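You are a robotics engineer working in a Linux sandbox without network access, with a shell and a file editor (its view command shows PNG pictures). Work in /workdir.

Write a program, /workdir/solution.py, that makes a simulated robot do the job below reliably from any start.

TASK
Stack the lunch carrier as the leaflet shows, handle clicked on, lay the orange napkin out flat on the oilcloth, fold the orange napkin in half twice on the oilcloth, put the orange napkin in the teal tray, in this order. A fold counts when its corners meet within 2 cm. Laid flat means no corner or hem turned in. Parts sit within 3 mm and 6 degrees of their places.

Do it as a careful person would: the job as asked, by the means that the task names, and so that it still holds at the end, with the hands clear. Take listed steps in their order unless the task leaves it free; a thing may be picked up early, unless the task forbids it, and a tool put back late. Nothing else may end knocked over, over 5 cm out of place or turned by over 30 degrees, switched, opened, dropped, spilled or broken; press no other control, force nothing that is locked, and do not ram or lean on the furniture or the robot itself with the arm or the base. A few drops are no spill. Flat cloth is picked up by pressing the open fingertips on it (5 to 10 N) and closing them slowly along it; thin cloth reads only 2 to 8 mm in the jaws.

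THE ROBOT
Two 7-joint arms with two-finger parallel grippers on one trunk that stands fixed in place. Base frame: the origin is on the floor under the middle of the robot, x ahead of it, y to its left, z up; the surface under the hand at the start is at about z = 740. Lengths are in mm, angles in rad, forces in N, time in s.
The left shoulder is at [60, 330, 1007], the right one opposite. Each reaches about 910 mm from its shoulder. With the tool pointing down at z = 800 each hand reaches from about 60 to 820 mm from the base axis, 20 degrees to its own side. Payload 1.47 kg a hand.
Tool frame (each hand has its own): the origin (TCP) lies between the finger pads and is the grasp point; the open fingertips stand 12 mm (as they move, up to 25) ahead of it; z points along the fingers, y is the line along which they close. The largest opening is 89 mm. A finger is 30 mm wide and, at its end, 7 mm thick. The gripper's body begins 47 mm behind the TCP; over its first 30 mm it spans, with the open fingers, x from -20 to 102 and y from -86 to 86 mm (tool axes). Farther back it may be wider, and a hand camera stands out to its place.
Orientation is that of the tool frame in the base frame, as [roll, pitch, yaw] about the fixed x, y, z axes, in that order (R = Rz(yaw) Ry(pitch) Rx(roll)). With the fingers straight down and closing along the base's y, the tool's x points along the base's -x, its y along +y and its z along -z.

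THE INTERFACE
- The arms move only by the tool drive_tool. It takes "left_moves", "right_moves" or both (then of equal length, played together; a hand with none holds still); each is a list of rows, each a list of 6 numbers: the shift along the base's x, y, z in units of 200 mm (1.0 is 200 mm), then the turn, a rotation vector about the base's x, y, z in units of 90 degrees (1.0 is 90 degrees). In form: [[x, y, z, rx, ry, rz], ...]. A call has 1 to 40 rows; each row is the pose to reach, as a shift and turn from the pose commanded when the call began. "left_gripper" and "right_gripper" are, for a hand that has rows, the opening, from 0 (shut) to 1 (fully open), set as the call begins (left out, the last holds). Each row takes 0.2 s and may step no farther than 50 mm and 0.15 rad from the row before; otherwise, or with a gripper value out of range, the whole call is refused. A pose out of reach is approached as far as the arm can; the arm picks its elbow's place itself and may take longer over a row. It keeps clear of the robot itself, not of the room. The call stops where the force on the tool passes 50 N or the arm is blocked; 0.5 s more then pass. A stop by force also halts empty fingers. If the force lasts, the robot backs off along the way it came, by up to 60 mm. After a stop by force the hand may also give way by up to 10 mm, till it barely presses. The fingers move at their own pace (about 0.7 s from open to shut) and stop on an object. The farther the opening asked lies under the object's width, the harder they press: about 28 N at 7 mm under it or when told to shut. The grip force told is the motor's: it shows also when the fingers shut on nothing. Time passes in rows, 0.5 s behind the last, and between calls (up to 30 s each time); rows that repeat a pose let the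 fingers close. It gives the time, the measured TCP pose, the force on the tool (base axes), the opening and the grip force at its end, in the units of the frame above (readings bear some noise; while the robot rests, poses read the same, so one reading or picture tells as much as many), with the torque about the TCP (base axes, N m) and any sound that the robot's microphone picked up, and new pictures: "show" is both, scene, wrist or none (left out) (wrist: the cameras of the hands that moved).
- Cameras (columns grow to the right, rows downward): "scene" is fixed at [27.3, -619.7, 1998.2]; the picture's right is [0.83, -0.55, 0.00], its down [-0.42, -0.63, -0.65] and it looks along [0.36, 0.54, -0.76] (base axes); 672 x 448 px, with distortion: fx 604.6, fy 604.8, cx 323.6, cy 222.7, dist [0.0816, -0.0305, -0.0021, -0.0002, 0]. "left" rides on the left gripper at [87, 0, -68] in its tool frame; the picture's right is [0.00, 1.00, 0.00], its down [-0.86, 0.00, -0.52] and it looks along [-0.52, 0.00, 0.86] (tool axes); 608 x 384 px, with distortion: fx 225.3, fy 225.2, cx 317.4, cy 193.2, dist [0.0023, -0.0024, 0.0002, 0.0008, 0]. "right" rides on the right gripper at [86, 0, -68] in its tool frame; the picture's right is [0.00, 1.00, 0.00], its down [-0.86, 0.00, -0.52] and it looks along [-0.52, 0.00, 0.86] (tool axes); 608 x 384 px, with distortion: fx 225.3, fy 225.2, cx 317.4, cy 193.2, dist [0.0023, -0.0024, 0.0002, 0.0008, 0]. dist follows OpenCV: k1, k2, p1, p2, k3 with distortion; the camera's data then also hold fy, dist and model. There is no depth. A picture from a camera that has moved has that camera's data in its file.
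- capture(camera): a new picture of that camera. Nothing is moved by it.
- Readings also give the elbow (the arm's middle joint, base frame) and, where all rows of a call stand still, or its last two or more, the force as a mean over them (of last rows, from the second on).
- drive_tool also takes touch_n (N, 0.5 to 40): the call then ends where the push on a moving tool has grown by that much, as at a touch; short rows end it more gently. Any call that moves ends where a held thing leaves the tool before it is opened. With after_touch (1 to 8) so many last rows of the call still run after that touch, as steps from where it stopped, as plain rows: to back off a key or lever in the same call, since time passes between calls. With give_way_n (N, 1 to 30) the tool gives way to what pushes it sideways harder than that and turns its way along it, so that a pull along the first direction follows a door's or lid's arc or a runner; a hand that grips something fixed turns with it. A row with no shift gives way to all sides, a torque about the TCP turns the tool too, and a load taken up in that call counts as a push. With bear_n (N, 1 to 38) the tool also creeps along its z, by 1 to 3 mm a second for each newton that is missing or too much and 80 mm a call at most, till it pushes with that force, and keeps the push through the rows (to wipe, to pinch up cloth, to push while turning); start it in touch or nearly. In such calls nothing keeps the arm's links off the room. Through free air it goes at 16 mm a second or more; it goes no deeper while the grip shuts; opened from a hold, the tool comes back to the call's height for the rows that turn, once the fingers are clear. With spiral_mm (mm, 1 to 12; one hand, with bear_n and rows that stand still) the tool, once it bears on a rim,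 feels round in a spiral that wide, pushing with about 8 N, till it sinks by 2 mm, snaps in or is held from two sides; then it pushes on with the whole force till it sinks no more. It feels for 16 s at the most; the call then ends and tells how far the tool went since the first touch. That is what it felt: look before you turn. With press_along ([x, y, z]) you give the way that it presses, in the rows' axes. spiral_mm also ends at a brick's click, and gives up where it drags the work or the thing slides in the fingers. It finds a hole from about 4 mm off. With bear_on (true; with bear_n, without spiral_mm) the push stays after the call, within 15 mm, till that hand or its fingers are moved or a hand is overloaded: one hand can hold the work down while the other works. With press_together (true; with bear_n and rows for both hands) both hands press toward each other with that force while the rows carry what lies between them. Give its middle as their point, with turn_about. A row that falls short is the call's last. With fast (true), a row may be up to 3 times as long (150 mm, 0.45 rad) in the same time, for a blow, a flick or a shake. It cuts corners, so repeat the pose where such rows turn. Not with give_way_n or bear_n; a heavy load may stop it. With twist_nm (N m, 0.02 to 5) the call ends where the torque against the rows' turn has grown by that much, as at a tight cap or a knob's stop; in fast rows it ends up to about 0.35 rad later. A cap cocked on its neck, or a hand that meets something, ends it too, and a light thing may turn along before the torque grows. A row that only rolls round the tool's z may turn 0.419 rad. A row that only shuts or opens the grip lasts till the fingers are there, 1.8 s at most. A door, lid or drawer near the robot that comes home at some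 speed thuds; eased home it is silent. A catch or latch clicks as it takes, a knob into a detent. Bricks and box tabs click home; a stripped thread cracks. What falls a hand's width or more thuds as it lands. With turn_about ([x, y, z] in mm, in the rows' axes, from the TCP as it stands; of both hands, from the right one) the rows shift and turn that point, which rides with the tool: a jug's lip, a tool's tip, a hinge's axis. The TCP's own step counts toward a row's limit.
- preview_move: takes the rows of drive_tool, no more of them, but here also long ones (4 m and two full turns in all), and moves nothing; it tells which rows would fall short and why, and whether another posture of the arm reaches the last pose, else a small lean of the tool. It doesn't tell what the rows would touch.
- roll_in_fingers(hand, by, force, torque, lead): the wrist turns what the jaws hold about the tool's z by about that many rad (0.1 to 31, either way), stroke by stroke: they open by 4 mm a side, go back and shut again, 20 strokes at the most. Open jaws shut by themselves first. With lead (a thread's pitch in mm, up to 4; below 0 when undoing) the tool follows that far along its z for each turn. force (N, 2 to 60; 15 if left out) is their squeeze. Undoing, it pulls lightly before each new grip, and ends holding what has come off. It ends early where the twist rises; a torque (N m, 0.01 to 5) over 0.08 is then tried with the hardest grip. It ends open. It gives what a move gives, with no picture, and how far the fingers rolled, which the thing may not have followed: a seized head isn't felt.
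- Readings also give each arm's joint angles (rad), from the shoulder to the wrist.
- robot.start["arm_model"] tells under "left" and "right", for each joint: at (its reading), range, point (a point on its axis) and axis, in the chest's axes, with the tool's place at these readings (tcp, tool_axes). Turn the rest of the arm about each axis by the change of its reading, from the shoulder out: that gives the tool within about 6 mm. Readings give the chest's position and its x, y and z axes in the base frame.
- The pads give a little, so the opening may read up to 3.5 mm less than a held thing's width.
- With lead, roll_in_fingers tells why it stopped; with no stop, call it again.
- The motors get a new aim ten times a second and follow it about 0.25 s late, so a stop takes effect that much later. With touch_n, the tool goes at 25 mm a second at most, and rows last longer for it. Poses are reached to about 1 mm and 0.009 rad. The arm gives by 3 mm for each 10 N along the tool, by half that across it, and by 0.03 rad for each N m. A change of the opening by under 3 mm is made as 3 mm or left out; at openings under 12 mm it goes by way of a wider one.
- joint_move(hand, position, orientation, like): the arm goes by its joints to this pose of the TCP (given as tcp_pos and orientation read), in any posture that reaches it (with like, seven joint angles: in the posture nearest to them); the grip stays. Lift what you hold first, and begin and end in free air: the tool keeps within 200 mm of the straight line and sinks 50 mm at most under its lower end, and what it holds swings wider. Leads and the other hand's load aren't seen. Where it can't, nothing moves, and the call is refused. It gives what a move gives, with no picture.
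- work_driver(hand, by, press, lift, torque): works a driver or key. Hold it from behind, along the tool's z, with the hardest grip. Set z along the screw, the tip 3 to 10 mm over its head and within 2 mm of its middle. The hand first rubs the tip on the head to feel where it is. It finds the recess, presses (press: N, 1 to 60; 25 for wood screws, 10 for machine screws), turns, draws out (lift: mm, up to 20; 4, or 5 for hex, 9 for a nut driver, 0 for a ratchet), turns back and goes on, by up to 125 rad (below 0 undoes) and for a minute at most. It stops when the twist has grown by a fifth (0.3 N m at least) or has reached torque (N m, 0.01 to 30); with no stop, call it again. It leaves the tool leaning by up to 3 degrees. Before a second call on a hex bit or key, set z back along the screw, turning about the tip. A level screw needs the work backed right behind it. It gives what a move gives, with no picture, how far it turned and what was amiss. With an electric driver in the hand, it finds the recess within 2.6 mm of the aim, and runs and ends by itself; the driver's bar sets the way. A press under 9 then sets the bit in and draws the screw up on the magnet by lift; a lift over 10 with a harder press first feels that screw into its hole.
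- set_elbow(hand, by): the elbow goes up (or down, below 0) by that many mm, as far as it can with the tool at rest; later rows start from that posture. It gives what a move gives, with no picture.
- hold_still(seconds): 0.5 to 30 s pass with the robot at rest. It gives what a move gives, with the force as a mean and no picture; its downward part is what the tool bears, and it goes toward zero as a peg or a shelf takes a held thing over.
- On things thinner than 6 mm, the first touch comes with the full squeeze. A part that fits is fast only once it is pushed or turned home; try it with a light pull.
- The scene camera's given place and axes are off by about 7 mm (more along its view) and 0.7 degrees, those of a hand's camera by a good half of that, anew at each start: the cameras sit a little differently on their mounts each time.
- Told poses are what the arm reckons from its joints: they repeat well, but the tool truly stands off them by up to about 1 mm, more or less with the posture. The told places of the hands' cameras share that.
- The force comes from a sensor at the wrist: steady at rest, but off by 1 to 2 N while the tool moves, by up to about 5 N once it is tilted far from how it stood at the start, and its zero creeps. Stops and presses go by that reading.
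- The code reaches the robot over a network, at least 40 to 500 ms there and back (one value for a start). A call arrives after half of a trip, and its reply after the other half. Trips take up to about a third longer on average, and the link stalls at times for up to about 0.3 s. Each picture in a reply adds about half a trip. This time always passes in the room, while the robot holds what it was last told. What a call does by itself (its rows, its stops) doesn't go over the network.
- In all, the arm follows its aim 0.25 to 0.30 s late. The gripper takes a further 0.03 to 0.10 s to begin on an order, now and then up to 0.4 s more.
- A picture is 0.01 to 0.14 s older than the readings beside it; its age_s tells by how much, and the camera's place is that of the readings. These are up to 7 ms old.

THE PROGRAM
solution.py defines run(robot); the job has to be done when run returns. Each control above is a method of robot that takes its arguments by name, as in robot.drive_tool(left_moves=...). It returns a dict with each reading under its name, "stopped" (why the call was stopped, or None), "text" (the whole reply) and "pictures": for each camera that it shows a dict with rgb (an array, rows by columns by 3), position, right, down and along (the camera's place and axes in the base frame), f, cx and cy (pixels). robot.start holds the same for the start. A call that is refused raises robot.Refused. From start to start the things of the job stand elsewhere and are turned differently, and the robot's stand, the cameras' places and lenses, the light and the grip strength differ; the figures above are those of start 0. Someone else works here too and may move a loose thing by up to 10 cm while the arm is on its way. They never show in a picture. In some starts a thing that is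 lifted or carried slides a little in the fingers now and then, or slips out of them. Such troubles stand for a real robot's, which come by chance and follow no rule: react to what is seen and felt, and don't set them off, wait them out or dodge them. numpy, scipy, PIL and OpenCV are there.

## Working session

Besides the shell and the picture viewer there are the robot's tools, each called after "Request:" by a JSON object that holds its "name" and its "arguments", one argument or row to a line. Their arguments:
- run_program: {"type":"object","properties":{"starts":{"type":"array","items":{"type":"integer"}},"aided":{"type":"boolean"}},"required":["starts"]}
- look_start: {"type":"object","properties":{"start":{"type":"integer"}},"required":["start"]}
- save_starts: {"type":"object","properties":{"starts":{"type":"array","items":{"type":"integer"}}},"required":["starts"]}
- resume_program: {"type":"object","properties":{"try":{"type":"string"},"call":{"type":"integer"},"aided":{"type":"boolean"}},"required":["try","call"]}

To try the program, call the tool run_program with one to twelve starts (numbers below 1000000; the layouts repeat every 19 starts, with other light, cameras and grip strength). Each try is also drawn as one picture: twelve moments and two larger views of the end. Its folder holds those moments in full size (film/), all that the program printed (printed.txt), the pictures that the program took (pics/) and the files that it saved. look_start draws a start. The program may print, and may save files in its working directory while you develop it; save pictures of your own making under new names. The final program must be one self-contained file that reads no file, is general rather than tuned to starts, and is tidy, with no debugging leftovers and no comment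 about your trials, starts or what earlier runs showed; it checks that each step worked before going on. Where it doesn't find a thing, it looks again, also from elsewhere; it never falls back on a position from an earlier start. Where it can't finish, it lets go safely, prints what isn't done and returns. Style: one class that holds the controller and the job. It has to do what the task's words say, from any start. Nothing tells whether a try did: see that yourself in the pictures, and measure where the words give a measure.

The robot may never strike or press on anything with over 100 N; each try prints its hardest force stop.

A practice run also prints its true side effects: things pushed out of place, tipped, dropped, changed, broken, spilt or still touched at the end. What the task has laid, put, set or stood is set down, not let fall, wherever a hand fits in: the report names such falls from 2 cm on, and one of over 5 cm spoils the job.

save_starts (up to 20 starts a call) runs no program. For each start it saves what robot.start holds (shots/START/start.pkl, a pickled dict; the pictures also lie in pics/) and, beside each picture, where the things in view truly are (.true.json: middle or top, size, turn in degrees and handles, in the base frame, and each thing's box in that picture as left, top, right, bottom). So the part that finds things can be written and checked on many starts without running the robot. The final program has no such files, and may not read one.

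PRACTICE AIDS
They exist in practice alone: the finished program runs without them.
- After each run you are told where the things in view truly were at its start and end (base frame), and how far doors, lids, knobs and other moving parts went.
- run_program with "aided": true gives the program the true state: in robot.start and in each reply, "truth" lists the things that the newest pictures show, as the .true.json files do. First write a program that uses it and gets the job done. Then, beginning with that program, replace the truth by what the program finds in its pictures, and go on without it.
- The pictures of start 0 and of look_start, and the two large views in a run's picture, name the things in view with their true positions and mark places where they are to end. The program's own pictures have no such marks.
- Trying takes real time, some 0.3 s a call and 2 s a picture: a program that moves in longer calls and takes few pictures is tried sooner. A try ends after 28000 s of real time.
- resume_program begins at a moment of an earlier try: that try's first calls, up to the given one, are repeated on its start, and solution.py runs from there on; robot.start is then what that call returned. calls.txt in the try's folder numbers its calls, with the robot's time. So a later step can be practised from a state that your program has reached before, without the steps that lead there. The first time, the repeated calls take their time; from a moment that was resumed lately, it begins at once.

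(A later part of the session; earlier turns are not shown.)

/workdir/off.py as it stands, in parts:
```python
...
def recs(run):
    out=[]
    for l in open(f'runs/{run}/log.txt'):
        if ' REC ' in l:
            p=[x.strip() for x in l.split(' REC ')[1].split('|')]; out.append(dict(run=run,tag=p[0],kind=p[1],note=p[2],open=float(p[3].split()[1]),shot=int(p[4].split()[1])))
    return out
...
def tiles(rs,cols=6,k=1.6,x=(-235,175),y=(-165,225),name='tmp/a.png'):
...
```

```bash
cd /workdir; cat src/50_carrier.py
```

```text
    # ---------------------------------------------------------------- picking and placing

    def posts(self, without=None):
        """What stands on the table, as rows of x, y, radius and top of upright cylinders."""
        rows = []
        for name, pose in self.parts.items():
            if name == CARRIER:
                top = POT_HEIGHT + TIER * (self.tiers() - 1)
                own = [(0, 0, POT_RADIUS, top + 8 * (LID in self.stack)), (0, SOCKET_OFFSET, 10, SOCKET_HEIGHT)]
                own += [(x, 0, *size) for x in (ROD_OFFSET, -ROD_OFFSET) for size in ((3, ROD_HEIGHT), (15, top - 8))]
                own += [(x, 0, 12, HANDLE_FOOT + 30) for x in range(-68, 69, 17)] * (HANDLE in self.stack)
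                own += [(0, SOCKET_OFFSET, 24, 160)] * (SPOON in self.stack)
            elif name in (RED, YELLOW):
                own = [(x, 0, 14, 46) for x in (ROD_OFFSET, -ROD_OFFSET)]
                own += [(0, 0, POT_RADIUS, POT_HEIGHT)] * (name != without)
            else:
                continue
            rows += [(*apply(pose, (x, y, 0))[:2], radius, TABLE + top) for x, y, radius, top in own]
        return np.array(rows)

    @staticmethod
    def room(points, posts):
        """Least distance between points and the posts."""
        points = points[:, None]
        return np.maximum(norm(points[..., :2] - posts[:, :2]) - posts[:, 2], points[..., 2] - posts[:, 3]).min()

    def clearance(self, pose, gap, posts):
        """Least distance between the gripper at a pose and the posts."""
        return self.room(apply(pose, self.hand_model(gap)[1]), posts)

    def ease(self, hand, pose):
        """How comfortably an arm takes a pose; below zero it can't."""
        return min(self.spare_reach(hand, pose) / 2, (self.spare_twist(hand, pose) - 10) / 2)

    def clear_for(self, hand):
        """Park the other hand if it is over the work."""
        other = OTHER[hand]
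        if self.pose(other)[0][1] * np.sign(SHOULDER[other][1]) < 450:
            self.park(other)

    def take(self, name, choose, gap, widths):
        """Pick a part up with the grasp that choose offers; returns the hand that holds it."""
        self.search(name)
        for _ in range(5):
            hand, planned = choose(None)
            self.clear_for(hand)
            above = self.within_reach(hand, shifted(planned, 110 * UP))
            self.travel(hand, above, gap=gap)
            view = self.look(hand)
            if not (self.track(name, view, 0.75) or self.spot(name, view)):
                self.search(name, hand)
                continue
            for neighbour in set(self.parts) & {CARRIER, RED, YELLOW} - {name}:
                self.notice(neighbour, view)
            grasp = choose((hand, planned))[1]
            if norm(grasp[0] - planned[0]) < 12 and angle_between(grasp[1], planned[1]) < 10:
                break
        else:
            raise RuntimeError(f"the {name} doesn't stay put")
        self.go(hand, self.within_reach(hand, shifted(grasp, 70 * UP)), shifted(grasp, 30 * UP), step=25, rest=1)
        if self.move(hand, grasp, touch_n=6, rest=1) and self.error(hand, grasp) > 4:
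            raise RuntimeError(f"the fingers met something over the {name}")
        self.set_gap(hand, 0, 2)
        if not widths[0] < self.gap(hand) < widths[1]:
            self.set_gap(hand, gap, 2)
            raise RuntimeError(f"the fingers didn't close on the {name}")
        found = self.parts.pop(name)
        self.held[hand] = SimpleNamespace(name=name, pose=chain(inverse(self.pose(hand)), found), origin=found, gap=gap)
        self.go(hand, shifted(self.pose(hand), 15 * UP), step=8)
        return hand

    def best_grasp(self, name, candidates, gap, planned):
        """Of (grasp, pose at the carrier, merit), the one with most room and reach; a planned one is kept to."""
        posts, options = self.posts(name), []
        for grasp, over, merit in candidates:
            room = self.clearance(grasp, gap, posts) - 2
            for hand in planned[:1] if planned else OTHER:
                ease = max(self.ease(hand, pose) for pose in over)
                margin = min(room, self.ease(hand, grasp), ease, 10)
                bonus = merit + (hand == RIGHT) + min(ease, 40) / 20
                if planned:
                    bonus -= angle_between(grasp[1], planned[1][1]) / 2
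                options.append((margin + bonus, margin, hand, grasp))
        _, margin, hand, grasp = max(options, key=lambda option: option[0])
        if margin < -1 and not planned:
            raise RuntimeError(f"no hand can get at the {name}")
        return hand, grasp

    def gauge(self, hand, views, freedom=IN_PINCH):
        """Measure how the hand's load sits in the fingers."""
        held = self.held[hand]
        outline, best = SHAPES[held.name], (0, None)
        for spans in ((4, 3, 2), (8, 5, 3, 2), (20, 14, 9, 5, 3, 2)):
            pose = self.fit_shape(views, chain(self.pose(hand), held.pose), outline, freedom, spans)
            support = self.support(views, pose, outline, 1.5)
            if support > best[0] + 0.05:
                best = support, pose
        if best[0] < 0.5:
            raise RuntimeError(f"the {held.name} isn't in the fingers as it should be")
        held.pose = chain(inverse(self.pose(hand)), best[1])

    def tool_for(self, hand, pose):
        """The tool pose that brings the hand's load to a pose."""
        return chain(pose, inverse(self.held[hand].pose))

    def let_go(self, hand):
        """Open the fingers and draw them back off the load."""
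        self.set_gap(hand, self.held[hand].gap, 2)
        self.held[hand] = None
        pose = self.pose(hand)
        self.go(hand, *(self.within_reach(hand, shifted(pose, -back * pose[1][:, 2])) for back in (20, 40, 60)))

    def put_back(self, hand):
        """Set the hand's load down where it came from, if it is still in the fingers."""
        held = self.held[hand]
        self.parts[held.name] = held.origin
        if self.gap(hand) > 0.5:
            self.clear_for(hand)
            self.travel(hand, self.tool_for(hand, shifted(held.origin, 60 * UP)))
            self.lower(hand, shifted(held.origin, 40 * UP), held.origin)
            self.let_go(hand)
        self.held[hand] = None

    # ---------------------------------------------------------------- stacking the carrier

    def seat(self, height, angle=0.0):
        """The pose of a part whose foot is at a height over the carrier's, turned by an angle against it."""
        return chain(self.parts[CARRIER], (height * UP, turn(UP, angle)))

    def line_up(self, hand, freedom):
        """Hold the load over the carrier and measure both; returns the angle at which it is to go on."""
        for _ in range(3):
            overs = {angle: self.tool_for(hand, self.seat(ROD_HEIGHT + 12, angle)) for angle in (0, 180)}
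            angle = max(overs, key=lambda a: min(self.ease(hand, shifted(overs[a], -20 * UP)), 25)
                        - angle_between(overs[a][1], self.pose(hand)[1]) / 90)
            self.travel(hand, self.within_reach(hand, overs[angle]))
            view = self.look(hand)
            self.gauge(hand, [view], freedom)
            if self.track(CARRIER, view, 0.5):
                return angle
            self.search(CARRIER, OTHER[hand])
            self.clear_for(hand)
        raise RuntimeError("the carrier doesn't stay put")

    def lower(self, hand, start, end):
        """Lower the load from one pose toward another till it touches; returns how far above that it is then."""
        ready = self.tool_for(hand, start)
        if self.pose(hand)[0][2] > ready[0][2] + 20:
            self.go(hand, shifted(ready, 15 * UP), step=20)
        self.go(hand, ready, step=8, rest=2)
        self.settle(hand, ready)
        self.move(hand, self.tool_for(hand, shifted(end, -6 * UP)), touch_n=4, step=8)
        return self.height_over(hand, end)

    def height_over(self, hand, pose):
        return chain(self.pose(hand), self.held[hand].pose)[0][2] - pose[0][2]

    def feel_in(self, hand, end, radius):
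        """Push the load, which has touched short of its end pose, on lightly; on a rim, let it feel its way."""
        for search in ({}, {"spiral_mm": radius}):
            if self.height_over(hand, end) > 3:
                self.drive(**{hand + "_moves": [[0.0] * 6] * 8}, bear_n=7, press_along=[0, 0, -1], **search)

    def put_on(self, hand, start, foot, freedom=IN_PINCH):
        """Lower the load onto the carrier from one height of its foot to another, and let go there."""
        for _ in range(4):
            angle = self.line_up(hand, freedom)
            end = self.seat(foot, angle)
            if self.lower(hand, self.seat(start, angle), end) < 15:
                self.feel_in(hand, end, 3)
            if abs(self.height_over(hand, end)) <= 3:
                return self.let_go(hand)
        raise RuntimeError(f"the {self.held[hand].name} doesn't go down onto the carrier")

    def pot_grasp(self, name, planned):
        """A pinch on the pot's wall, best at right angles to its ears."""
        candidates = []
        for angle in np.arange(0, 360, 7.5):
            for side in (90, -90):
                local = 52.5 * toward(angle) + (POT_HEIGHT + 5) * UP, facing(angle + side)
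                overs = [chain(self.seat(ROD_HEIGHT - 25, flip), local) for flip in (0, 180)]
                candidates.append((chain(self.parts[name], local), overs, 3 * abs(toward(angle)[1])))
        return self.best_grasp(name, candidates, POT_GAP, planned)

    def put_pot(self, name):
        hand = self.take(name, lambda planned: self.pot_grasp(name, planned), POT_GAP, (0.5, 10))
        self.put_on(hand, ROD_HEIGHT - 38, TIER * self.tiers())

    def lid_grasp(self, planned):
        grasps = [(self.parts[LID][0] + 38.5 * UP, facing(yaw)) for yaw in range(0, 360, 10)]
        overs = [chain(self.seat(ROD_HEIGHT + 48), (0 * UP, facing(yaw))) for yaw in (0, 180)]
        candidates = [(grasp, overs, -angle_between(grasp[1], facing(160)) / 60) for grasp in grasps]
        return self.best_grasp(LID, candidates, 44, planned)

    def put_lid(self):
        hand = self.take(LID, self.lid_grasp, 44, (14, 26))
        held = self.held[hand]
        held.pose = held.pose[0], held.pose[1] @ turn(UP, heading(held.pose[1][0]))
        self.put_on(hand, 3 * TIER + 16, 3 * TIER, (2, 2, 2, 3, 3, 0.01))

    def handle_grasp(self, planned):
        """A standing handle is taken across its middle; a lying one beside it, to clear the lid's knob later."""
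        pose, candidates = self.parts[HANDLE], []
        standing = pose[1][2, 2] > 0.7
        for offset in [0] if standing else (-34, 34):
            for flip in (0, 180):
                place = at_height(apply(pose, (offset, 0, 22)), TABLE + (34 if standing else 27))
                grasp = place, facing(heading(pose[1][:, 0]) + flip)
                overs = [chain(self.seat(ROD_HEIGHT, angle), chain(inverse(pose), grasp)) for angle in (0, 180)]
                candidates.append((grasp, overs, -2 * np.sign(offset * grasp[1][:, 0] @ pose[1][:, 0])))
        return self.best_grasp(HANDLE, candidates, 34, planned)

    def put_handle(self):
        hand = self.take(HANDLE, self.handle_grasp, 30, (10, 22))
        self.put_on(hand, ROD_HEIGHT + 6, HANDLE_FOOT + 2, (3, 1, 2, 0.5, 4, 0.5))

    def click_handle(self):
        """Press on the handle with the shut fingers till its catch is heard."""
        self.search(CARRIER)
        for offset in (0, 45, -45):
            options = [(hand, chain(self.seat(HANDLE_FOOT + 30 + self.tip_length(0), angle), (offset * X, DOWN)))
                       for hand in OTHER for angle in (0, 180)]
            hand, top = max(options, key=lambda option: min(self.ease(*option), 20) + (option[0] == RIGHT)
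                            - angle_between(option[1][1], self.pose(option[0])[1]) / 360)
            self.clear_for(hand)
            self.travel(hand, shifted(top, 15 * UP), gap=0)
            if not self.move(hand, shifted(top, -4 * UP), touch_n=5, step=5):
                raise RuntimeError("the handle isn't where it was seen")
            self.set_gap(hand, 0, 12, bear_n=36, press_along=[0, 0, -1])
            self.clicked = "snap" in self.sound or "click" in self.sound
            self.go(hand, shifted(top, 30 * UP), step=15)
            if self.clicked:
                return
        raise RuntimeError("the handle doesn't click")

    def spoon_grasp(self, planned):
        """A pinch on the grip with the camera toward the bowl, leaning a little toward the carrier's free side."""
        pose = self.parts[SPOON]
        along = pose[1][:, 2]
        lean = 6 * np.sign(np.cross(UP, self.parts[CARRIER][0] - pose[0]) @ along)
        rotation = turn(along, lean) @ facing(heading(along) + 180)
        return RIGHT, (apply(pose, 40 * UP) - 21.5 * rotation[:, 2], rotation)

    def hand_over_spoon(self):
        """The right hand stands the spoon upright in the air, and the left one takes it by the bowl."""
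        self.travel(RIGHT, shifted(SPOON_WATCH, (0, 90, 30)))
        self.gauge(RIGHT, [self.look(RIGHT)], (3, 3, 3, 4, 4, 0.01))
        spoon = chain(self.pose(RIGHT), self.held[RIGHT].pose)
        spoon = spoon[0], axes(spoon[1][:, 2], X)
        local = max(((145 * UP, facing(yaw)) for yaw in (180, 0)), key=lambda local: min(
            self.spare_twist(LEFT, chain(pose, local)) for pose in (spoon, self.spoon_seat(0))))
        grasp = chain(spoon, local)
        self.travel(LEFT, shifted(grasp, 50 * UP), grasp[0][2] + 50, gap=40)
        self.go(LEFT, grasp, touch_n=4, rest=1)
        self.set_gap(LEFT, 0, 2)
        if self.gap(LEFT) < 0.5:
            raise RuntimeError("the left hand missed the spoon")
        rest = apply(self.oilcloth, (-110, -150, 6)), turn(X, -65) @ turn(UP, 90)
        self.held[LEFT] = SimpleNamespace(name=SPOON, pose=inverse(local), origin=rest, gap=18)
        self.set_gap(RIGHT, 50, 2)
        self.held[RIGHT] = None
        self.go(RIGHT, SPOON_WATCH, rest=2)

    def gauge_spoon(self):
        """Let both cameras measure how the spoon hangs from the left hand."""
        upright = SPOON_WATCH[0] + (0, 112, -10), np.eye(3)
        self.travel(LEFT, self.tool_for(LEFT, upright), 1110)
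        if self.error(RIGHT, SPOON_WATCH) > 5:
            self.travel(RIGHT, SPOON_WATCH)
        self.gauge(LEFT, [self.look(LEFT), self.look(RIGHT)], (25, 25, 5, 12, 12, 0.01))
        self.park(RIGHT)

    def spoon_is_in(self):
        """Whether the left camera sees the green grip go into the socket's mouth."""
        points = apply(self.parts[CARRIER], [(0, SOCKET_OFFSET, SOCKET_HEIGHT + z) for z in (4, 10, -30, -37)])
        red, _, _ = self.tints(self.colours(self.look(LEFT), points)[0])
        return list(red < -0.3) == [True, True, False, False]

    def spoon_seat(self, rise):
        return chain(self.parts[CARRIER], (vec(0, SOCKET_OFFSET, SPOON_FOOT + rise), np.eye(3)))

    def put_spoon(self):
        self.take(SPOON, self.spoon_grasp, 20, (6, 14))
        self.hand_over_spoon()
        for _ in range(4):
            self.gauge_spoon()
            over = self.tool_for(LEFT, self.spoon_seat(SOCKET_HEIGHT + 15))
            along = self.parts[CARRIER][1][:, 0]
            beside = shifted(over, 130 * along * np.sign(along @ (SHOULDER[LEFT] - over[0])))
            self.travel(LEFT, shifted(beside, 160 * UP), over[0][2] + 160)
            if not self.track(CARRIER, self.look(LEFT), 0.45):
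                self.search(CARRIER)
                self.park(RIGHT)
                continue
            self.go(LEFT, beside, over, step=30, rest=2)
            self.track(CARRIER, self.look(LEFT), 0.45)
            if self.lower(LEFT, self.spoon_seat(SOCKET_HEIGHT + 3), self.spoon_seat(0)) > 10:
                self.feel_in(LEFT, self.spoon_seat(0), 5)
            if self.height_over(LEFT, self.spoon_seat(0)) < 15 and self.spoon_is_in():
                return self.let_go(LEFT)
            self.go(LEFT, (at_height(self.pose(LEFT)[0], over[0][2]), over[1]), beside, step=30)
        raise RuntimeError("the spoon doesn't go into its socket")

    def sits(self, name):
        """Look whether a part is in its place on the carrier, and note it if so."""
        self.stack.append(name)
        places = self.around(CARRIER) + SEARCH_VIEWS * (name not in self.parts)
        if self.attempt(lambda: self.glance(CARRIER, RIGHT, places)):
            self.parts.pop(name, None)
        else:
            self.stack.pop()
        return name in self.stack

    def stack_carrier(self):
        for name in (CARRIER, YELLOW):
            self.search(name)
        for name, put in ((RED, lambda: self.put_pot(RED)), (YELLOW, lambda: self.put_pot(YELLOW)),
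                          (LID, self.put_lid), (HANDLE, self.put_handle)):
            self.achieve(f"the {name} isn't on the carrier", put, lambda: self.sits(name))
        self.achieve("the handle isn't clicked on", self.click_handle, lambda: self.clicked)
        self.achieve("the spoon isn't in its socket", self.put_spoon, lambda: SPOON not in self.parts and self.spoon_is_in())
```

```bash
cd /workdir; cat src/40_parts.py; cat off.py; cat lg; tail -60 runs/037_start0/solution.py
```

```text
    # ---------------------------------------------------------------- finding the parts

    def tiers(self):
        return min(len(self.stack), 3)

    def carrier_edges(self):
        """The edges that show the carrier's turn, those of its round top, and the height of its body."""
        level = TIER * (self.tiers() - 1)
        marks = bar_edges(HANDLE_FOOT) if HANDLE in self.stack else rod_edges(level + 45.6 if level else 20)
        if LID not in self.stack:
            top = [rim_edges(level)]
        else:
            top = [disc_edges(level + TIER)] + [knob_edges(level + TIER)] * (HANDLE not in self.stack)
        return marks, np.vstack(top), level + POT_HEIGHT - 2

    def shape_of(self, name):
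        if name != CARRIER:
            return SHAPES[name]
        marks, top, height = self.carrier_edges()
        return shape(marks, top, SOCKET.edges, body_height=height)

    def past_load(self, view):
        """The view without the part of it that the hand's load hides."""
        held = self.held[view.hand]
        if not held:
            return view
        free = np.ones_like(view.free)
        for corners in BULK[held.name]:
            pixels = self.project(view, apply(chain(view.tool, held.pose), corners))
            cv2.fillConvexPoly(free, cv2.convexHull(pixels.astype(np.int32)), 0)
        return SimpleNamespace(**{**vars(view), "free": view.free * cv2.erode(free, np.ones((9, 9)))})

    @staticmethod
    def ring_mean(feature, inner, outer):
        """Mean of a top view's feature over a ring round each spot."""
        radius = norm(grid(np.arange(-70, 71, 2), np.arange(-70, 71, 2), 0))
        ring = (radius >= inner) & (radius <= outer)
        return cv2.filter2D(feature.astype(np.float32), -1, ring / ring.sum(), borderType=cv2.BORDER_CONSTANT)

    @staticmethod
    def peaks(spots, score, least):
        cells = (score > least) & (score == ndimage.maximum_filter(score, 25))
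        return spots[cells][np.argsort(-score[cells])][:6]

    def spot_rim(self, view, name, foot):
        """An open pot standing at a height, found by its dark rim and told from the others by what is in it."""
        spots, colours, seen = self.top_view(view, foot + 52)
        light = np.log(colours[..., 0] + 8)
        groove = np.clip((ndimage.grey_closing(light, 7) - light) / 0.3, 0, 1) * seen
        score = (self.ring_mean(groove, 52, 55) - self.ring_mean(groove, 60, 64) / 2) / np.maximum(
            self.ring_mean(seen, 52, 55), 0.6)
        for centre in self.peaks(spots, score, 0.35):
            food = seen & (norm(spots - centre) < 25)
            if food.sum() < 40:
                continue
            red, blue, _ = self.tints(np.median(colours[food], 0))
            if name == (YELLOW if red < 0.16 else RED if red + blue > 0.2 else CARRIER):
                pose = self.fit_shape([view], (at_height(centre, foot), np.eye(3)), RIM)
                if self.support([view], pose, RIM) > 0.6:
                    return pose
        return None

    def spot_lid(self, view, foot=TABLE):
        spots, colours, seen = self.top_view(view, foot + 8)
        red, blue, light = self.tints(colours)
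        pale = (abs(red) < 0.14) & (blue > -0.32) & (light > 4.3) & seen
        share = [self.ring_mean(pale, *ring) / np.maximum(self.ring_mean(seen, *ring), 0.5)
                 for ring in ((34, 52), (60, 68))]
        for centre in self.peaks(spots, share[0] - share[1] / 2, 0.6):
            outline = DISC if HANDLE in self.stack else SHAPES[LID]
            pose = self.fit_shape([view], (at_height(centre, foot), np.eye(3)), outline, spans=(8, 5, 3, 2))
            knob, visible = self.colours(view, apply(pose, 28 * UP))
            dark = visible and knob[1] < 0.65 * np.median(colours[seen & (norm(spots - centre) < 45), 1])
            knobbed = HANDLE in self.stack or dark and self.support([view], pose, KNOB, 2.5) > 0.6
            if knobbed and self.support([view], pose, outline) > 0.6:
                return pose
        return None

    def spot_pot(self, view, name):
        pose = self.spot_rim(view, name, TABLE)
        return pose and self.best_turn([view], pose, EARS, np.arange(0, 180, 1.5))

    def spot_carrier(self, view):
        level = TIER * (self.tiers() - 1)
        if LID in self.stack:
            top = self.spot_lid(view, TABLE + level + TIER)
        else:
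            top = self.spot_rim(view, self.stack[-1], TABLE + level)
        if not top:
            return None
        known = self.parts.get(CARRIER, top)[1]
        whole = self.shape_of(CARRIER)
        pose = self.best_turn([view], (at_height(top[0], TABLE), known), whole, np.arange(-90, 90, 1.5))
        pose = self.fit_shape([view], pose, whole, spans=(3, 2))
        if self.edge_hits(view, pose, shape(self.carrier_edges()[0], body_height=whole.body_height), 1).weight.sum() < 30:
            return None
        sides = [pose, (pose[0], pose[1] @ turn(UP, 180))]
        marks = [self.socket_mark(view, side, whole.body_height) for side in sides]
        if CARRIER in self.parts or max(marks) > 0.25:
            return sides[int(marks[1] > marks[0] + 0.25)]
        return None

    def strips(self, view, z, matches, length):
        """Middle and heading of each narrow patch of about this length whose tints match."""
        spots, colours, seen = self.top_view(view, z)
        red, blue, _ = self.tints(colours)
        wood = seen & (red > 0.08) & (red < 0.36) & (blue > -0.62) & (blue < -0.28)
        if not wood.any():
            return
        for blob in self.blobs(matches(red - np.median(red[wood]), blue - np.median(blue[wood])) & seen, length):
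            points = spots[blob] - spots[blob].mean(0)
            along, across = np.linalg.svd(points, full_matrices=False)[2][:2]
            ends = np.percentile(points @ along, (0, 100))
            if 0.9 < np.ptp(ends) / length < 1.25 and np.ptp(points @ across) < 40:
                yield spots[blob].mean(0) + along * ends.mean(), heading(along)

    def spot_handle(self, view):
        """The handle, standing on its caps or lying on either side."""
        def reddish(red, blue):
            return (red > 0.06) & (red < 0.42) & (red + blue > 0.12)

        for middle, yaw in self.strips(view, TABLE + 18, reddish, 154):
            options = []
            for roll, height in ((0, 22), (90, 9), (-90, 9)):
                rotation = turn(UP, yaw) @ turn(X, roll)
                pose = at_height(middle, TABLE + height) - 22 * rotation[:, 2], rotation
                pose = self.fit_shape([view], pose, BAR, self.lying(pose), (8, 5, 3, 2))
                caps = self.colours(view, apply(pose, box_corners((-71, -65, 65, 71), [0], (4, 7, 10))) + 5 * UP)
                red, blue, _ = self.tints(caps[0])
                shine = np.mean((red < 0.15) & (blue > -0.3) & caps[1]) if roll else 0.45
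                if self.support([view], pose, BAR, 1.5) > 0.55:
                    options.append((shine, roll, pose))
            if options:
                return max(options)[2]
        return None

    def spot_spoon(self, view):
        for middle, yaw in self.strips(view, TABLE + 6, lambda red, blue: (red < -0.4) & (blue < 0.1), 86):
            for along in (toward(yaw), -toward(yaw)):
                pose = at_height(middle - 43 * along, TABLE + 6), axes(along, np.cross(UP, along))
                bowl, seen = self.colours(view, apply(pose, box_corners((-9, 9), [0], (116, 128, 140))))
                red, blue, _ = self.tints(bowl)
                if np.mean((abs(red) < 0.15) & (blue > -0.3) & seen) > 0.6:
                    return self.fit_shape([view], pose, SHAPES[SPOON], self.lying(pose))
        return None

    @staticmethod
    def lying(pose):
        """How far a part that rests on the table in this pose may be off, along and about its own axes."""
        upright = abs(pose[1][2]) > 0.7
        return np.r_[np.where(upright, 0.3, 20), np.where(upright, 10, 0.02)]

    def socket_mark(self, view, pose, body_height):
        """How clearly the socket's dark mouth shows where a pose of the carrier has it."""
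        hits = self.edge_hits(view, pose, shape(SOCKET.edges, body_height=body_height), 1.5)
        return np.quantile(hits.weight, 0.3)

    def spot(self, name, view):
        """Look for a part anywhere in a picture and note its pose; returns whether it was found."""
        finders = {CARRIER: self.spot_carrier, LID: self.spot_lid, HANDLE: self.spot_handle, SPOON: self.spot_spoon}
        pose = finders[name](view) if name in finders else self.spot_pot(view, name)
        if pose:
            self.parts[name] = self.fit_shape([view], pose, self.shape_of(name), self.lying(pose), (3, 2, 1.5))
        return bool(pose)

    def track(self, name, view, least=0.58):
        """Refine a part's pose from a picture; returns whether it is still about where it was."""
        view, outline = self.past_load(view), self.shape_of(name)
        pose = self.fit_shape([view], self.parts[name], outline, np.minimum(self.lying(self.parts[name]), 2))
        there = self.support([view], pose, outline) > least
        if there:
            self.parts[name] = pose
        return there

    def notice(self, name, view):
        """Note a part's new place if a picture happens to show that it has been moved."""
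        known = self.parts[name]
        if self.spot(name, view) and norm(self.parts[name][0] - known[0]) < 5:
            self.parts[name] = known

    def glance(self, name, hand, places):
        """Look for a part at each (x, y, yaw of the camera) till it is found; returns whether it was."""
        self.clear_for(hand)
        return any(self.spot(name, self.look_at(hand, vec(x, y, TABLE), 1040, facing(yaw, 20), gap=0))
                   for x, y, yaw in places)

    def around(self, name):
        """Places to look at so that a part shows beside the fingers, from several sides."""
        return [(*(self.parts[name][0] + 60 * toward(yaw))[:2], yaw) for yaw in (180, 120, 240)]

    def search(self, name, hand=RIGHT):
        """Look for a part where it was last seen, then all over the table."""
        if not self.glance(name, hand, (self.around(name) if name in self.parts else []) + SEARCH_VIEWS):
            raise RuntimeError(f"the {name} wasn't found")

from tl import *
import subprocess,types,glob as G
open('job.py','w').write(''.join(open(f).read() for f in sorted(G.glob('src/*.py'))))
from job import *
np.set_printoptions(precision=2,suppress=True,linewidth=170)
def J(): return LunchJob(types.SimpleNamespace(start={}))
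def VW(j,s,h):
    j.state.update(s['state']); return j.make_view(h,s['pic'])
def img(v): return np.ascontiguousarray(v.image[:,:,::-1]).clip(0,255).astype(np.uint8)
def calib(run):
    j=J(); si=[]
    for n in 'calL0 calL1 calL2 calR0 calR1 calR2 survey car red yel'.split():
        v=VW(j,S(run,n),LEFT if 'L' in n else RIGHT); r=j.camera_from_dots(v)
        if r: si.append((v,*r))
    j.solve_mounts(si); j.si=si; return j
import os
def cal(run):
    f=f'tmp/cal_{run}.pkl'
    if not os.path.exists(f):
        j=calib(run); pickle.dump((j.mount,j.oilcloth),open(f,'wb'))
    j=J(); j.mount,j.oilcloth=pickle.load(open(f,'rb')); return j
def over(j,v,pose,sh,half=90,k=3,centre=None,span=1.5):
    _,px,n,seen=j.trace(v,pose,sh); h=j.edge_hits(v,pose,sh,span)
    u=j.project(v,apply(pose,sh.edges[:,:3].mean(0)) if centre is None else centre); u=np.clip(u,0,[608,384]); x0,y0=int(u[0])-half,int(u[1])-half
    im=cv2.copyMakeBorder(img(v),300,300,300,300,0)[y0+300:y0+300+2*half,x0+300:x0+300+2*half]
    im=cv2.resize(im,None,fx=k,fy=k,interpolation=cv2.INTER_CUBIC)
    for p,s,w in zip((px-[x0,y0]+.5)*k-.5,seen,h.weight):
        if s: cv2.circle(im,(int(round(p[0])),int(round(p[1]))),1,(0,255,0) if w>.5 else (255,0,255),-1)
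    return im
RUNS=[f'007_start{k}' for k in (4,8,12,13,15,16,25,28)]
def TR(run): return pickle.load(open(f'runs/{run}/truth.pkl','rb'))
def L(run,n):
    s=pickle.load(open(glob.glob(f'runs/{run}{"" if "_" in run else "*"}/shot_{n:03d}.pkl')[0],'rb')); j=J(); vars(j).update(s['memory']); j.state.update(s['state']); j.shot=s
    return j,j.make_view(s['hand'],s['pic'])
def film(run,ns,cols=3,scale=1,**k):
    ims=[]
    for n in ns:
        j,v=L(run,n); im=bgr(j.shot['pic']); cv2.putText(im,f"{n} {v.hand[0]} {j.shot['who'][-40:]}",(5,378),0,0.5,(0,0,255),1); ims.append(im)
    mont(ims,cols,scale=scale,**k)
def top(j,v,x=(280,800),y=(-60,660),outline=True,truth=True,z=TABLE+2):
    spots,col,seen=j.top_view(v,z)
    a=np.ascontiguousarray(col[...,::-1].clip(0,255).astype(np.uint8))
    c=j.cloth_in(v) if outline else None
    if c:
        for p in c.outline[::2]: a[int((p[0]-280)/2),int((p[1]+460)/2)]=(255,0,0)
    a=np.ascontiguousarray(a[(x[0]-280)//2:(x[1]-280)//2,(y[0]+460)//2:(y[1]+460)//2][::-1,::-1])
    t={t['name']:t for t in j.shot.get('truth') or []}.get('orange napkin')
    if truth and t:
        for k,p in enumerate(t['own_corners']):
            u=(int((y[1]-p[1])/2),int((x[1]-p[0])/2)); cv2.circle(a,u,3,(0,255,0),1); cv2.putText(a,str(k),(u[0]+3,u[1]-3),0,0.4,(0,80,0),1)
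    return a
def shots(run,key=''):
    out=[]
    for f in sorted(glob.glob(f'runs/{run}/shot_*.pkl')):
        if key in pickle.load(open(f,'rb'))['who']: out.append(int(f[-7:-4]))
    return out
def tops(runs,key,cols=None,scale=1,skip=0,**k):
    rows=[[top(*L(r,n),**k) for n in shots(r,key)[skip:]] for r in runs]
    w=cols or max(map(len,rows)); ims=[]
    for row in rows: ims+=row+[np.zeros((1,1,3),np.uint8)]*(-len(row)%w)
    mont(ims,w,scale=scale)
def crops(run,ns,cols=4,box=(170,130,440,330),scale=1.6):
    ims=[]
    for n in ns:
        j,v=L(run,n); im=np.ascontiguousarray(bgr(j.shot['pic'])[box[1]:box[3],box[0]:box[2]]); cv2.putText(im,f"{n}{v.hand[0]}",(3,12),0,0.4,(255,0,0),1); ims.append(im)
    mont(ims,cols,scale=scale)
def scenes(run,ns=None,cols=3,box=(130,60,400,330),scale=2):
    fs=sorted(glob.glob(f'runs/{run}/pics/*scene.png')); fs=fs if ns is None else [fs[n] for n in ns]
    mont([cv2.imread(f)[box[1]:box[3],box[0]:box[2]] for f in fs],cols,scale=scale)
def parse(j,v,x=(280,780),y=(20,560),k=1.5,z=TABLE+2,label=''):
    sp=grid(np.arange(x[1],x[0],-2/k),np.arange(y[1],y[0],-2/k),z); col,_=j.colours(v,sp); a=np.ascontiguousarray(col[...,::-1].clip(0,255).astype(np.uint8))
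    P=lambda p:(int(round((y[1]-p[1])*k/2)),int(round((x[1]-p[0])*k/2)))
    c=j.cloth_in(v,z)
    if c:
        for p in c.outline[::2]: cv2.circle(a,P(p),0,(255,0,0))
        for n,f in enumerate(j.facets(c)):
            for (i,m),s in f.items():
                cv2.circle(a,P(s[0]),2,(0,0,0),-1)
                for key in ((i+1,m),(i,m+1)):
                    if key in f: cv2.line(a,P(s[0]),P(f[key][0]),[(0,0,0),(160,0,0),(0,120,0),(160,0,160)][n%4])
        for h in j.hems(c):
            cv2.polylines(a,[np.array([P(p) for p in h.points])],False,(255,0,255) if h.true>0.7 else (0,0,255),2 if h.true>0.4 else 1)
            for e,ok in zip((0,-1),h.corners):
                if ok: cv2.circle(a,P(h.points[e]),5,(255,0,255),1)
    t={t['name']:t for t in j.shot.get('truth') or []}.get('orange napkin')
    for n,p in enumerate(t['own_corners'] if t else []): cv2.circle(a,P(p),2,(0,255,0) if p[2]<743 else (255,255,0),-1)
    cv2.putText(a,label+('' if c and c.whole else ' cut'),(3,12),0,0.45,(255,255,255),1)
    return a
def seq(runs,key='see_napkin',cols=9,k=0.8,skip=0,upto=99,x=(280,760),y=(-210,330)):
    ims=[]
    for r in runs:
        ns=shots(r,key); ns=[n for n in ns if n+1 not in ns or L(r,n+1)[0].state['time_s']-L(r,n)[0].state['time_s']>15][skip:upto]; row=[]
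        for n in ns:
            j,v=L(r,n); oy=j.oilcloth[0][1]; ox=j.oilcloth[0][0]-540; a=parse(j,v,x=(x[0]+ox,x[1]+ox),y=(oy+y[0],oy+y[1]),k=k,label=f'{r[9:]}:{n} {getattr(j,"kind","")[:5]}'); row.append(a)
        ims+=row+[np.zeros((1,1,3),np.uint8)]*(-len(row)%cols)
    mont(ims,cols)
def zoom(items,cols=4,k=2.6,x=(-215,185),y=(-160,220),over=False):
    ims=[]
    for r,n in items:
        j,v=L(r,n); O=j.oilcloth[0]; xx=(O[0]+x[0],O[0]+x[1]); yy=(O[1]+y[0],O[1]+y[1])
        if over: ims.append(parse(j,v,x=xx,y=yy,k=k,label=f'{r}:{n}')); continue
        v.image=j.shot['pic']['rgb'].astype(np.float32)
        sp=grid(np.arange(xx[1],xx[0],-2/k),np.arange(yy[1],yy[0],-2/k),TABLE+2); col,_=j.colours(v,sp); a=np.ascontiguousarray((1.25*col[...,::-1]).clip(0,255).astype(np.uint8))
        t={t['name']:t for t in j.shot.get('truth') or []}.get('orange napkin')
        for p in t['own_corners'] if t else []: cv2.circle(a,(int((yy[1]-p[1])*k/2),int((xx[1]-p[0])*k/2)),2,(0,255,0) if p[2]<742 else (255,255,0),-1)
        cv2.putText(a,f'{r}:{n} {getattr(j,"kind","")} {getattr(j,"note","")}',(3,12),0,0.45,(255,255,255),1); ims.append(a)
    mont(ims,cols)
def recs(run):
    out=[]
    for l in open(f'runs/{run}/log.txt'):
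        if ' REC ' in l:
            p=[x.strip() for x in l.split(' REC ')[1].split('|')]; out.append(dict(run=run,tag=p[0],kind=p[1],note=p[2],open=float(p[3].split()[1]),shot=int(p[4].split()[1])))
    return out
def after(r):
    """the last picture of the look that follows a record"""
    n=r['shot']; t=L(r['run'],n)[0].state['time_s']
    while os.path.exists(f"runs/{r['run']}/shot_{n+1:03d}.pkl") and L(r['run'],n+1)[0].state['time_s']-t<9: n+=1
    return n
def tiles(rs,cols=6,k=1.6,x=(-235,175),y=(-165,225),name='tmp/a.png'):
    ims=[]
    for r in rs:
        if r is None: ims.append(np.zeros((1,1,3),np.uint8)); continue
        j,v=L(r['run'],after(r)); O=j.oilcloth[0]; xx=(O[0]+x[0],O[0]+x[1]); yy=(O[1]+y[0],O[1]+y[1])
        v.image=j.shot['pic']['rgb'].astype(np.float32)
        sp=grid(np.arange(xx[1],xx[0],-2/k),np.arange(yy[1],yy[0],-2/k),TABLE+2); col,_=j.colours(v,sp); col*=150/np.percentile(col[...,0],80); a=np.ascontiguousarray((1.15*col[...,::-1]).clip(0,255).astype(np.uint8))
        t={t['name']:t for t in j.shot.get('truth') or []}.get('orange napkin')
        for p in t['own_corners'] if t else []: cv2.circle(a,(int((yy[1]-p[1])*k/2),int((xx[1]-p[0])*k/2)),2,(0,255,0) if p[2]<742 else (255,255,0),-1)
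        cv2.putText(a,f"{r['run'][9:]}:{r['tag']} {r['open']} {r['kind'][-12:]} {r['note'][:18]}",(2,11),0,0.38,(255,255,255),1); ims.append(a)
    mont(ims,cols)
def allrecs(n): return [r for d in sorted(glob.glob(f'runs/{n}_*')) for r in recs(d[5:])]
#!/bin/bash
# lg run from to
grep -v "text: \(left\|right\) joints allow a turn about the tool's z of: \[[-0-9., ]*\]\( | right joints.*\]\)\?$" runs/$1/log.txt | awk -v a=${2:-0} -v b=${3:-99999} '{t=substr($1,2)+0} t>=a&&t<=b' | sed -e 's/  */ /g' -e 's/\[ /[/g' $( [ -z "$J" ] && echo '-e s/.j.\[[^]]*\]$//' ) | cut -c1-${W:-200}
        line = f"{tag} {c.astype(int).tolist()} open {t['lies_open']} top {t['top_z']:.0f} gaps {self.gap(LEFT)} {self.gap(RIGHT)}".replace(', ', ',')
        self.log('NAP', line)
        if say: print(line)
        return c
    def cheat(self):
        self.scene(); self.oilcloth = vec(*self.T['oilcloth']['top']), np.eye(3)
    def props(self):
        """obstacles from the truth, as if the carrier were finished"""
        self.scene()
        for n, t in ((CARRIER, 'lunch carrier'), (RED, 'red lunch pot'), (YELLOW, 'yellow lunch pot')):
            self.parts[n] = at_height(self.T[t]['centre'], TABLE), turn(UP, self.T[t]['yaw'] + 180)
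        self.stack = [CARRIER, RED, YELLOW, LID, HANDLE, SPOON]
    note = ''; kind = ''
    def rub(self, slides, start, stop, force):
        super().rub(slides, start, stop, force)
        if stop == 0: self.note += ''.join(f" {h[0]}{self.gap(h)}/{np.degrees(np.arcsin(norm(self.tilt(self.pose(h))))):.0f}" for h in slides)
    def record(self, tag):
        self.scene(); t = self.T['orange napkin']; c = np.array(t['own_corners'])
        self.log('REC', tag, '|', self.kind, '|', self.note, '| open', t['lies_open'], 'top %.0f' % t['top_z'], 'sides', norm(c - np.roll(c, -1, 0)).astype(int).tolist(), '| shot', self.count)
    def attempt(self, step):
        try: return step()
        except (RuntimeError, self.robot.Refused) as e:
            self.note += ' !' + str(e)[:60]; self.log('TROUBLE', e)
            if self.loud: print('Trouble', e)
    loud = True
    def gaps_between(self, tag):
        self.scene(); t = self.T['orange napkin']; c = np.array(t['own_corners'])
        d = sorted(int(norm(a - b)) for a, b in combinations(c, 2))
        line = f"{tag} {self.note} d {d} top {t['top_z']:.0f} open {t['lies_open']} {(c - self.oilcloth[0]).astype(int).tolist()}".replace(', ', ',')
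        self.log('FOLD', line); self.note = ''; return line
MEM=None

def run(robot):
    j=Dev(robot); j.loud=False
    rng=np.random.default_rng(int(abs(robot.start['left_tcp_pos'][0]*1000+robot.start['right_tcp_pos'][1]*77)))
    j.calibrate(); j.props(); j.find_tray(); out=[]; n=0
    def worst(k):
        c=np.array(j.T['orange napkin']['own_corners']); return sorted(norm(a-b) for a,b in combinations(c,2))[k]
    def fold(tag,step,k):
        j.note=''; j.attempt(step); j.kind=tag; j.gaps_between(tag); out.append(f'{tag.split()[0]}:{worst(k):.0f}')
        c=j.see_napkin(); q=j.corners(c); j.log('QUAD',norm(q-np.roll(q,1,0)),'shot',j.count-1); return q,worst(k)
    def cycle():
        nonlocal n
        c=j.see_napkin(); s=j.sheet(c)
        if s: j.log('SHEET',s.flaw,j.on_oilcloth(c.outline,-5).all(),'shot',j.count-1)
        if not (s and s.flaw<6.5 and j.on_oilcloth(c.outline,-5).all()):
            j.note=''; j.by_edge=rng.random()<0.75; j.attempt(lambda:j.open_further(c)); n+=1; j.record(f'{n}{"e" if j.by_edge else "a"}'); return
        out.append(f'flat@{n}'); n=0
        q,e=fold('f1',lambda:j.fold_first(s),1)
        if e>35: return
        j.aside,j.wide=[(28,60),(42,60),(14,66),(34,46)][rng.integers(4)]
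        q,e=fold(f'f2 {j.aside},{j.wide}',lambda:j.fold_second(q),5)
        if e>45: return
        j.tray_slow=rng.random()<0.5
        fold(f'tray slow{j.tray_slow:d}',lambda:j.put_in_tray(q),5)
    while j.state['time_s']<800:
        try: cycle()
        except Exception as e:
            j.log('CRASH',traceback.format_exc()); out.append('crash '+repr(e)[:50]); break
    print(*out,n)
```

```bash
cd /workdir; cat tl.py | head -30; python -c "
from off import *
rs=[r for s in (1,7,2) for r in (recs(f'037_start{s}')[2:14]+[None]*12)[:12]] if glob.glob('runs/037_start1') else None
print([d[5:] for d in sorted(glob.glob('runs/037_*'))])
"; for d in runs/037_*; do echo $d $(cat $d/printed.txt | head -3 | cut -c1-150); done
```

```text
import pickle,cv2,numpy as np,glob,json,os
def S(run,name): return pickle.load(open(glob.glob(f'runs/{run}{"" if "_" in run else "*"}/shot_{name}.pkl')[0],'rb'))
def bgr(p): return np.ascontiguousarray(p['rgb'][:,:,::-1])
def mont(ims,cols=2,out='tmp/a.png',scale=1):
    ims=list(ims)
    h=max(i.shape[0] for i in ims); w=max(i.shape[1] for i in ims)
    ims=[cv2.copyMakeBorder(i if i.ndim==3 else cv2.cvtColor(i,cv2.COLOR_GRAY2BGR),0,h-i.shape[0],0,w-i.shape[1],cv2.BORDER_CONSTANT) for i in ims]
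    while len(ims)%cols: ims.append(np.zeros_like(ims[0]))
    m=np.vstack([np.hstack(ims[i:i+cols]) for i in range(0,len(ims),cols)])
    if scale!=1: m=cv2.resize(m,None,fx=scale,fy=scale,interpolation=cv2.INTER_CUBIC if scale>1 else cv2.INTER_AREA)
    cv2.imwrite(out,m)
['037_start0', '037_start1', '037_start11', '037_start13', '037_start16', '037_start2', '037_start3', '037_start4', '037_start6', '037_start7', '037_start8', '037_start9']
runs/037_start0 flat@6 f1:7 f2:30 tray:194 7
runs/037_start1 14
runs/037_start11 15
runs/037_start13 flat@11 f1:8 f2:49 0
runs/037_start16 17
runs/037_start2 17
runs/037_start3 16
runs/037_start4 15
runs/037_start6 flat@8 f1:11 f2:22 tray:179 6
runs/037_start7 16
runs/037_start8 flat@5 f1:24 f2:61 10
runs/037_start9 19
```

```bash
cd /workdir; python -c "
from off import *
rs=[r for s in (1,2,16,4) for r in (recs(f'037_start{s}')[1:15:2]+[None]*7)[:7]]
tiles(rs,cols=7,k=1.35)
for s in (1,2,16,4): print(s,[(r['kind'][:5],r['open']) for r in recs(f'037_start{s}')])
"
```

```text
Traceback (most recent call last):
  File "<string>", line 4, in <module>
    tiles(rs,cols=7,k=1.35)
    ~~~~~^^^^^^^^^^^^^^^^^^
  File "/workdir/off.py", line 123, in tiles
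    j,v=L(r['run'],after(r)); O=j.oilcloth[0]; xx=(O[0]+x[0],O[0]+x[1]); yy=(O[1]+y[0],O[1]+y[1])
                   ~~~~~^^^
  File "/workdir/off.py", line 116, in after
    n=r['shot']; t=L(r['run'],n)[0].state['time_s']
                   ~^^^^^^^^^^^^
  File "/workdir/off.py", line 33, in L
    s=pickle.load(open(glob.glob(f'runs/{run}{"" if "_" in run else "*"}/shot_{n:03d}.pkl')[0],'rb')); j=J(); vars(j).update(s['memory']); j.state.update(s['state']); j.shot=s
                       ~~~~~~~~~~~~~~~~~~~~~~~~~~~~~~~~~~~~~~~~~~~~~~~~~~~~~~~~~~~~~~~~~~~~^^^
IndexError: list index out of range
```

View /workdir/tmp/a.png

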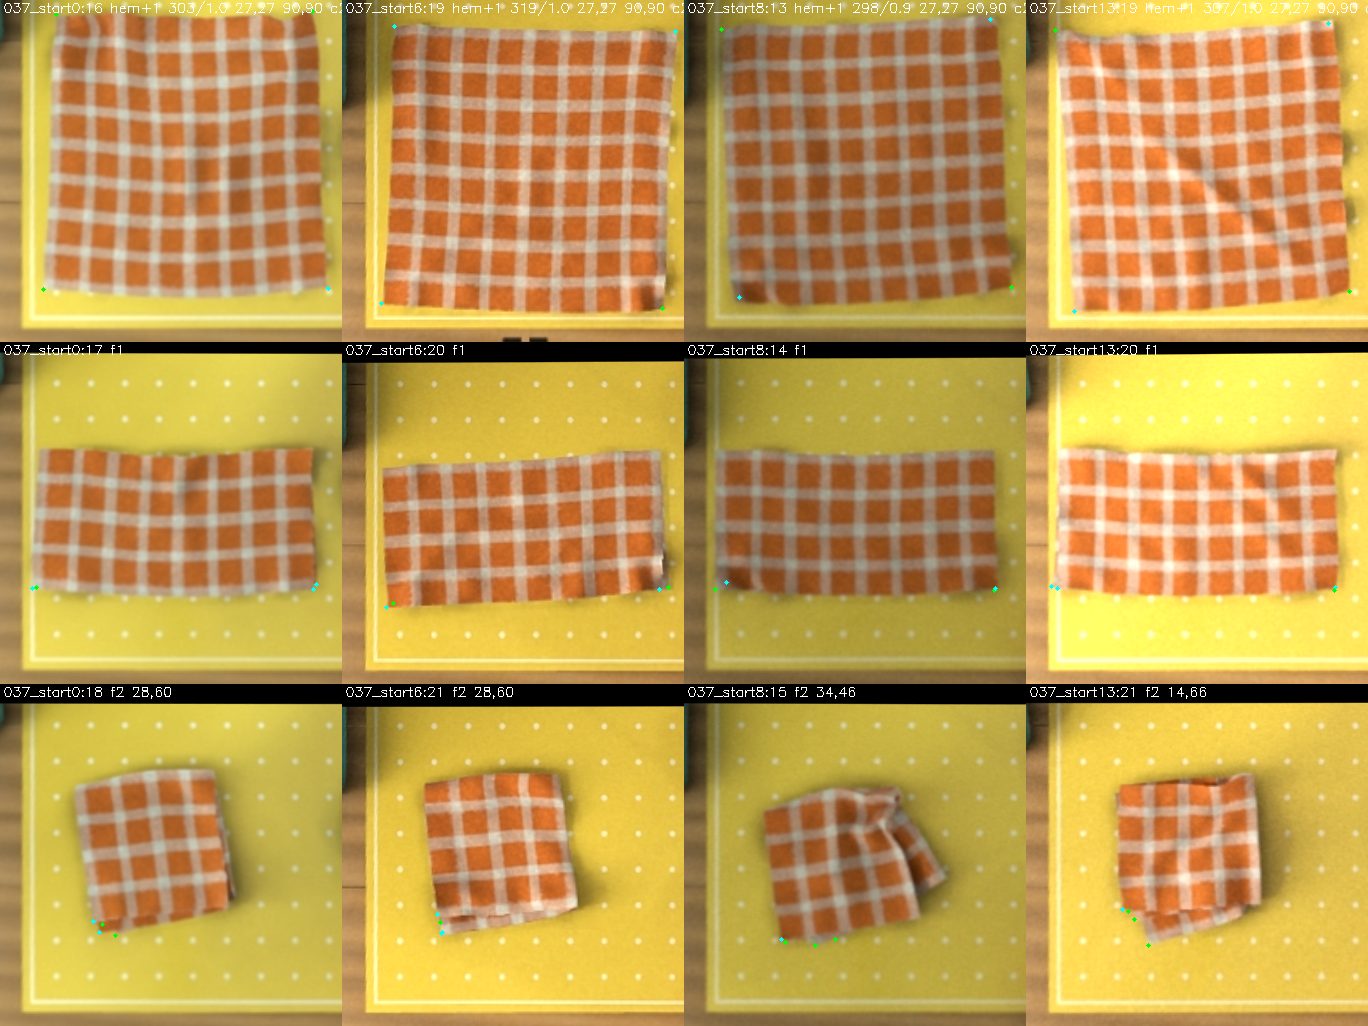

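```bash
cd /workdir; python -c "
from off import *
rs=[r for s in (1,2,16,4) for r in (recs(f'037_start{s}')[:-1][1:15:2]+[None]*7)[:7]]
tiles(rs,cols=7,k=1.35)
for s in (1,2,16,4): print(s,[(r['kind'][:5],r['open']) for r in recs(f'037_start{s}')])
"
```

```text
1 [('singl', 0.41), ('pair ', 0.42), ('pair ', 0.47), ('pair ', 0.43), ('singl', 0.33), ('singl', 0.4), ('pair ', 0.51), ('pair ', 0.69), ('hem-1', 0.88), ('hem+1', 0.91), ('hem+1', 0.92), ('pair ', 0.81), ('hem-1', 0.88), ('pair ', 0.59)]
2 [('singl', 0.33), ('pair ', 0.62), ('pair ', 0.62), ('pair ', 0.63), ('pair ', 0.51), ('singl', 0.43), ('singl', 0.4), ('singl', 0.26), ('singl', 0.41), ('pair ', 0.58), ('pair ', 0.56), ('pair ', 0.47), ('singl', 0.31), ('pair ', 0.5), ('pair ', 0.52), ('pair ', 0.58), ('hem-1', 0.58)]
16 [('singl', 0.33), ('hem-1', 0.46), ('hem-1', 0.6), ('singl', 0.43), ('hem+1', 0.88), ('hem+1', 0.94), ('hem+1', 0.9), ('hem+1', 0.83), ('hem-1', 0.88), ('hem+1', 0.84), ('hem+1', 0.87), ('hem+1', 0.81), ('hem-1', 0.84), ('hem-1', 0.92), ('singl', 0.46), ('hem-1', 0.89), ('hem+1', 0.79)]
4 [('singl', 0.48), ('pair ', 0.53), ('pair ', 0.57), ('hem-1', 0.84), ('hem+1', 0.9), ('hem+1', 0.91), ('hem+1', 0.83), ('hem+1', 0.8), ('hem-1', 0.92), ('hem+1', 0.81), ('hem+1', 0.96), ('hem+1', 0.79), ('hem-1', 0.84), ('hem-1', 0.91), ('hem+1', 0.8)]
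```

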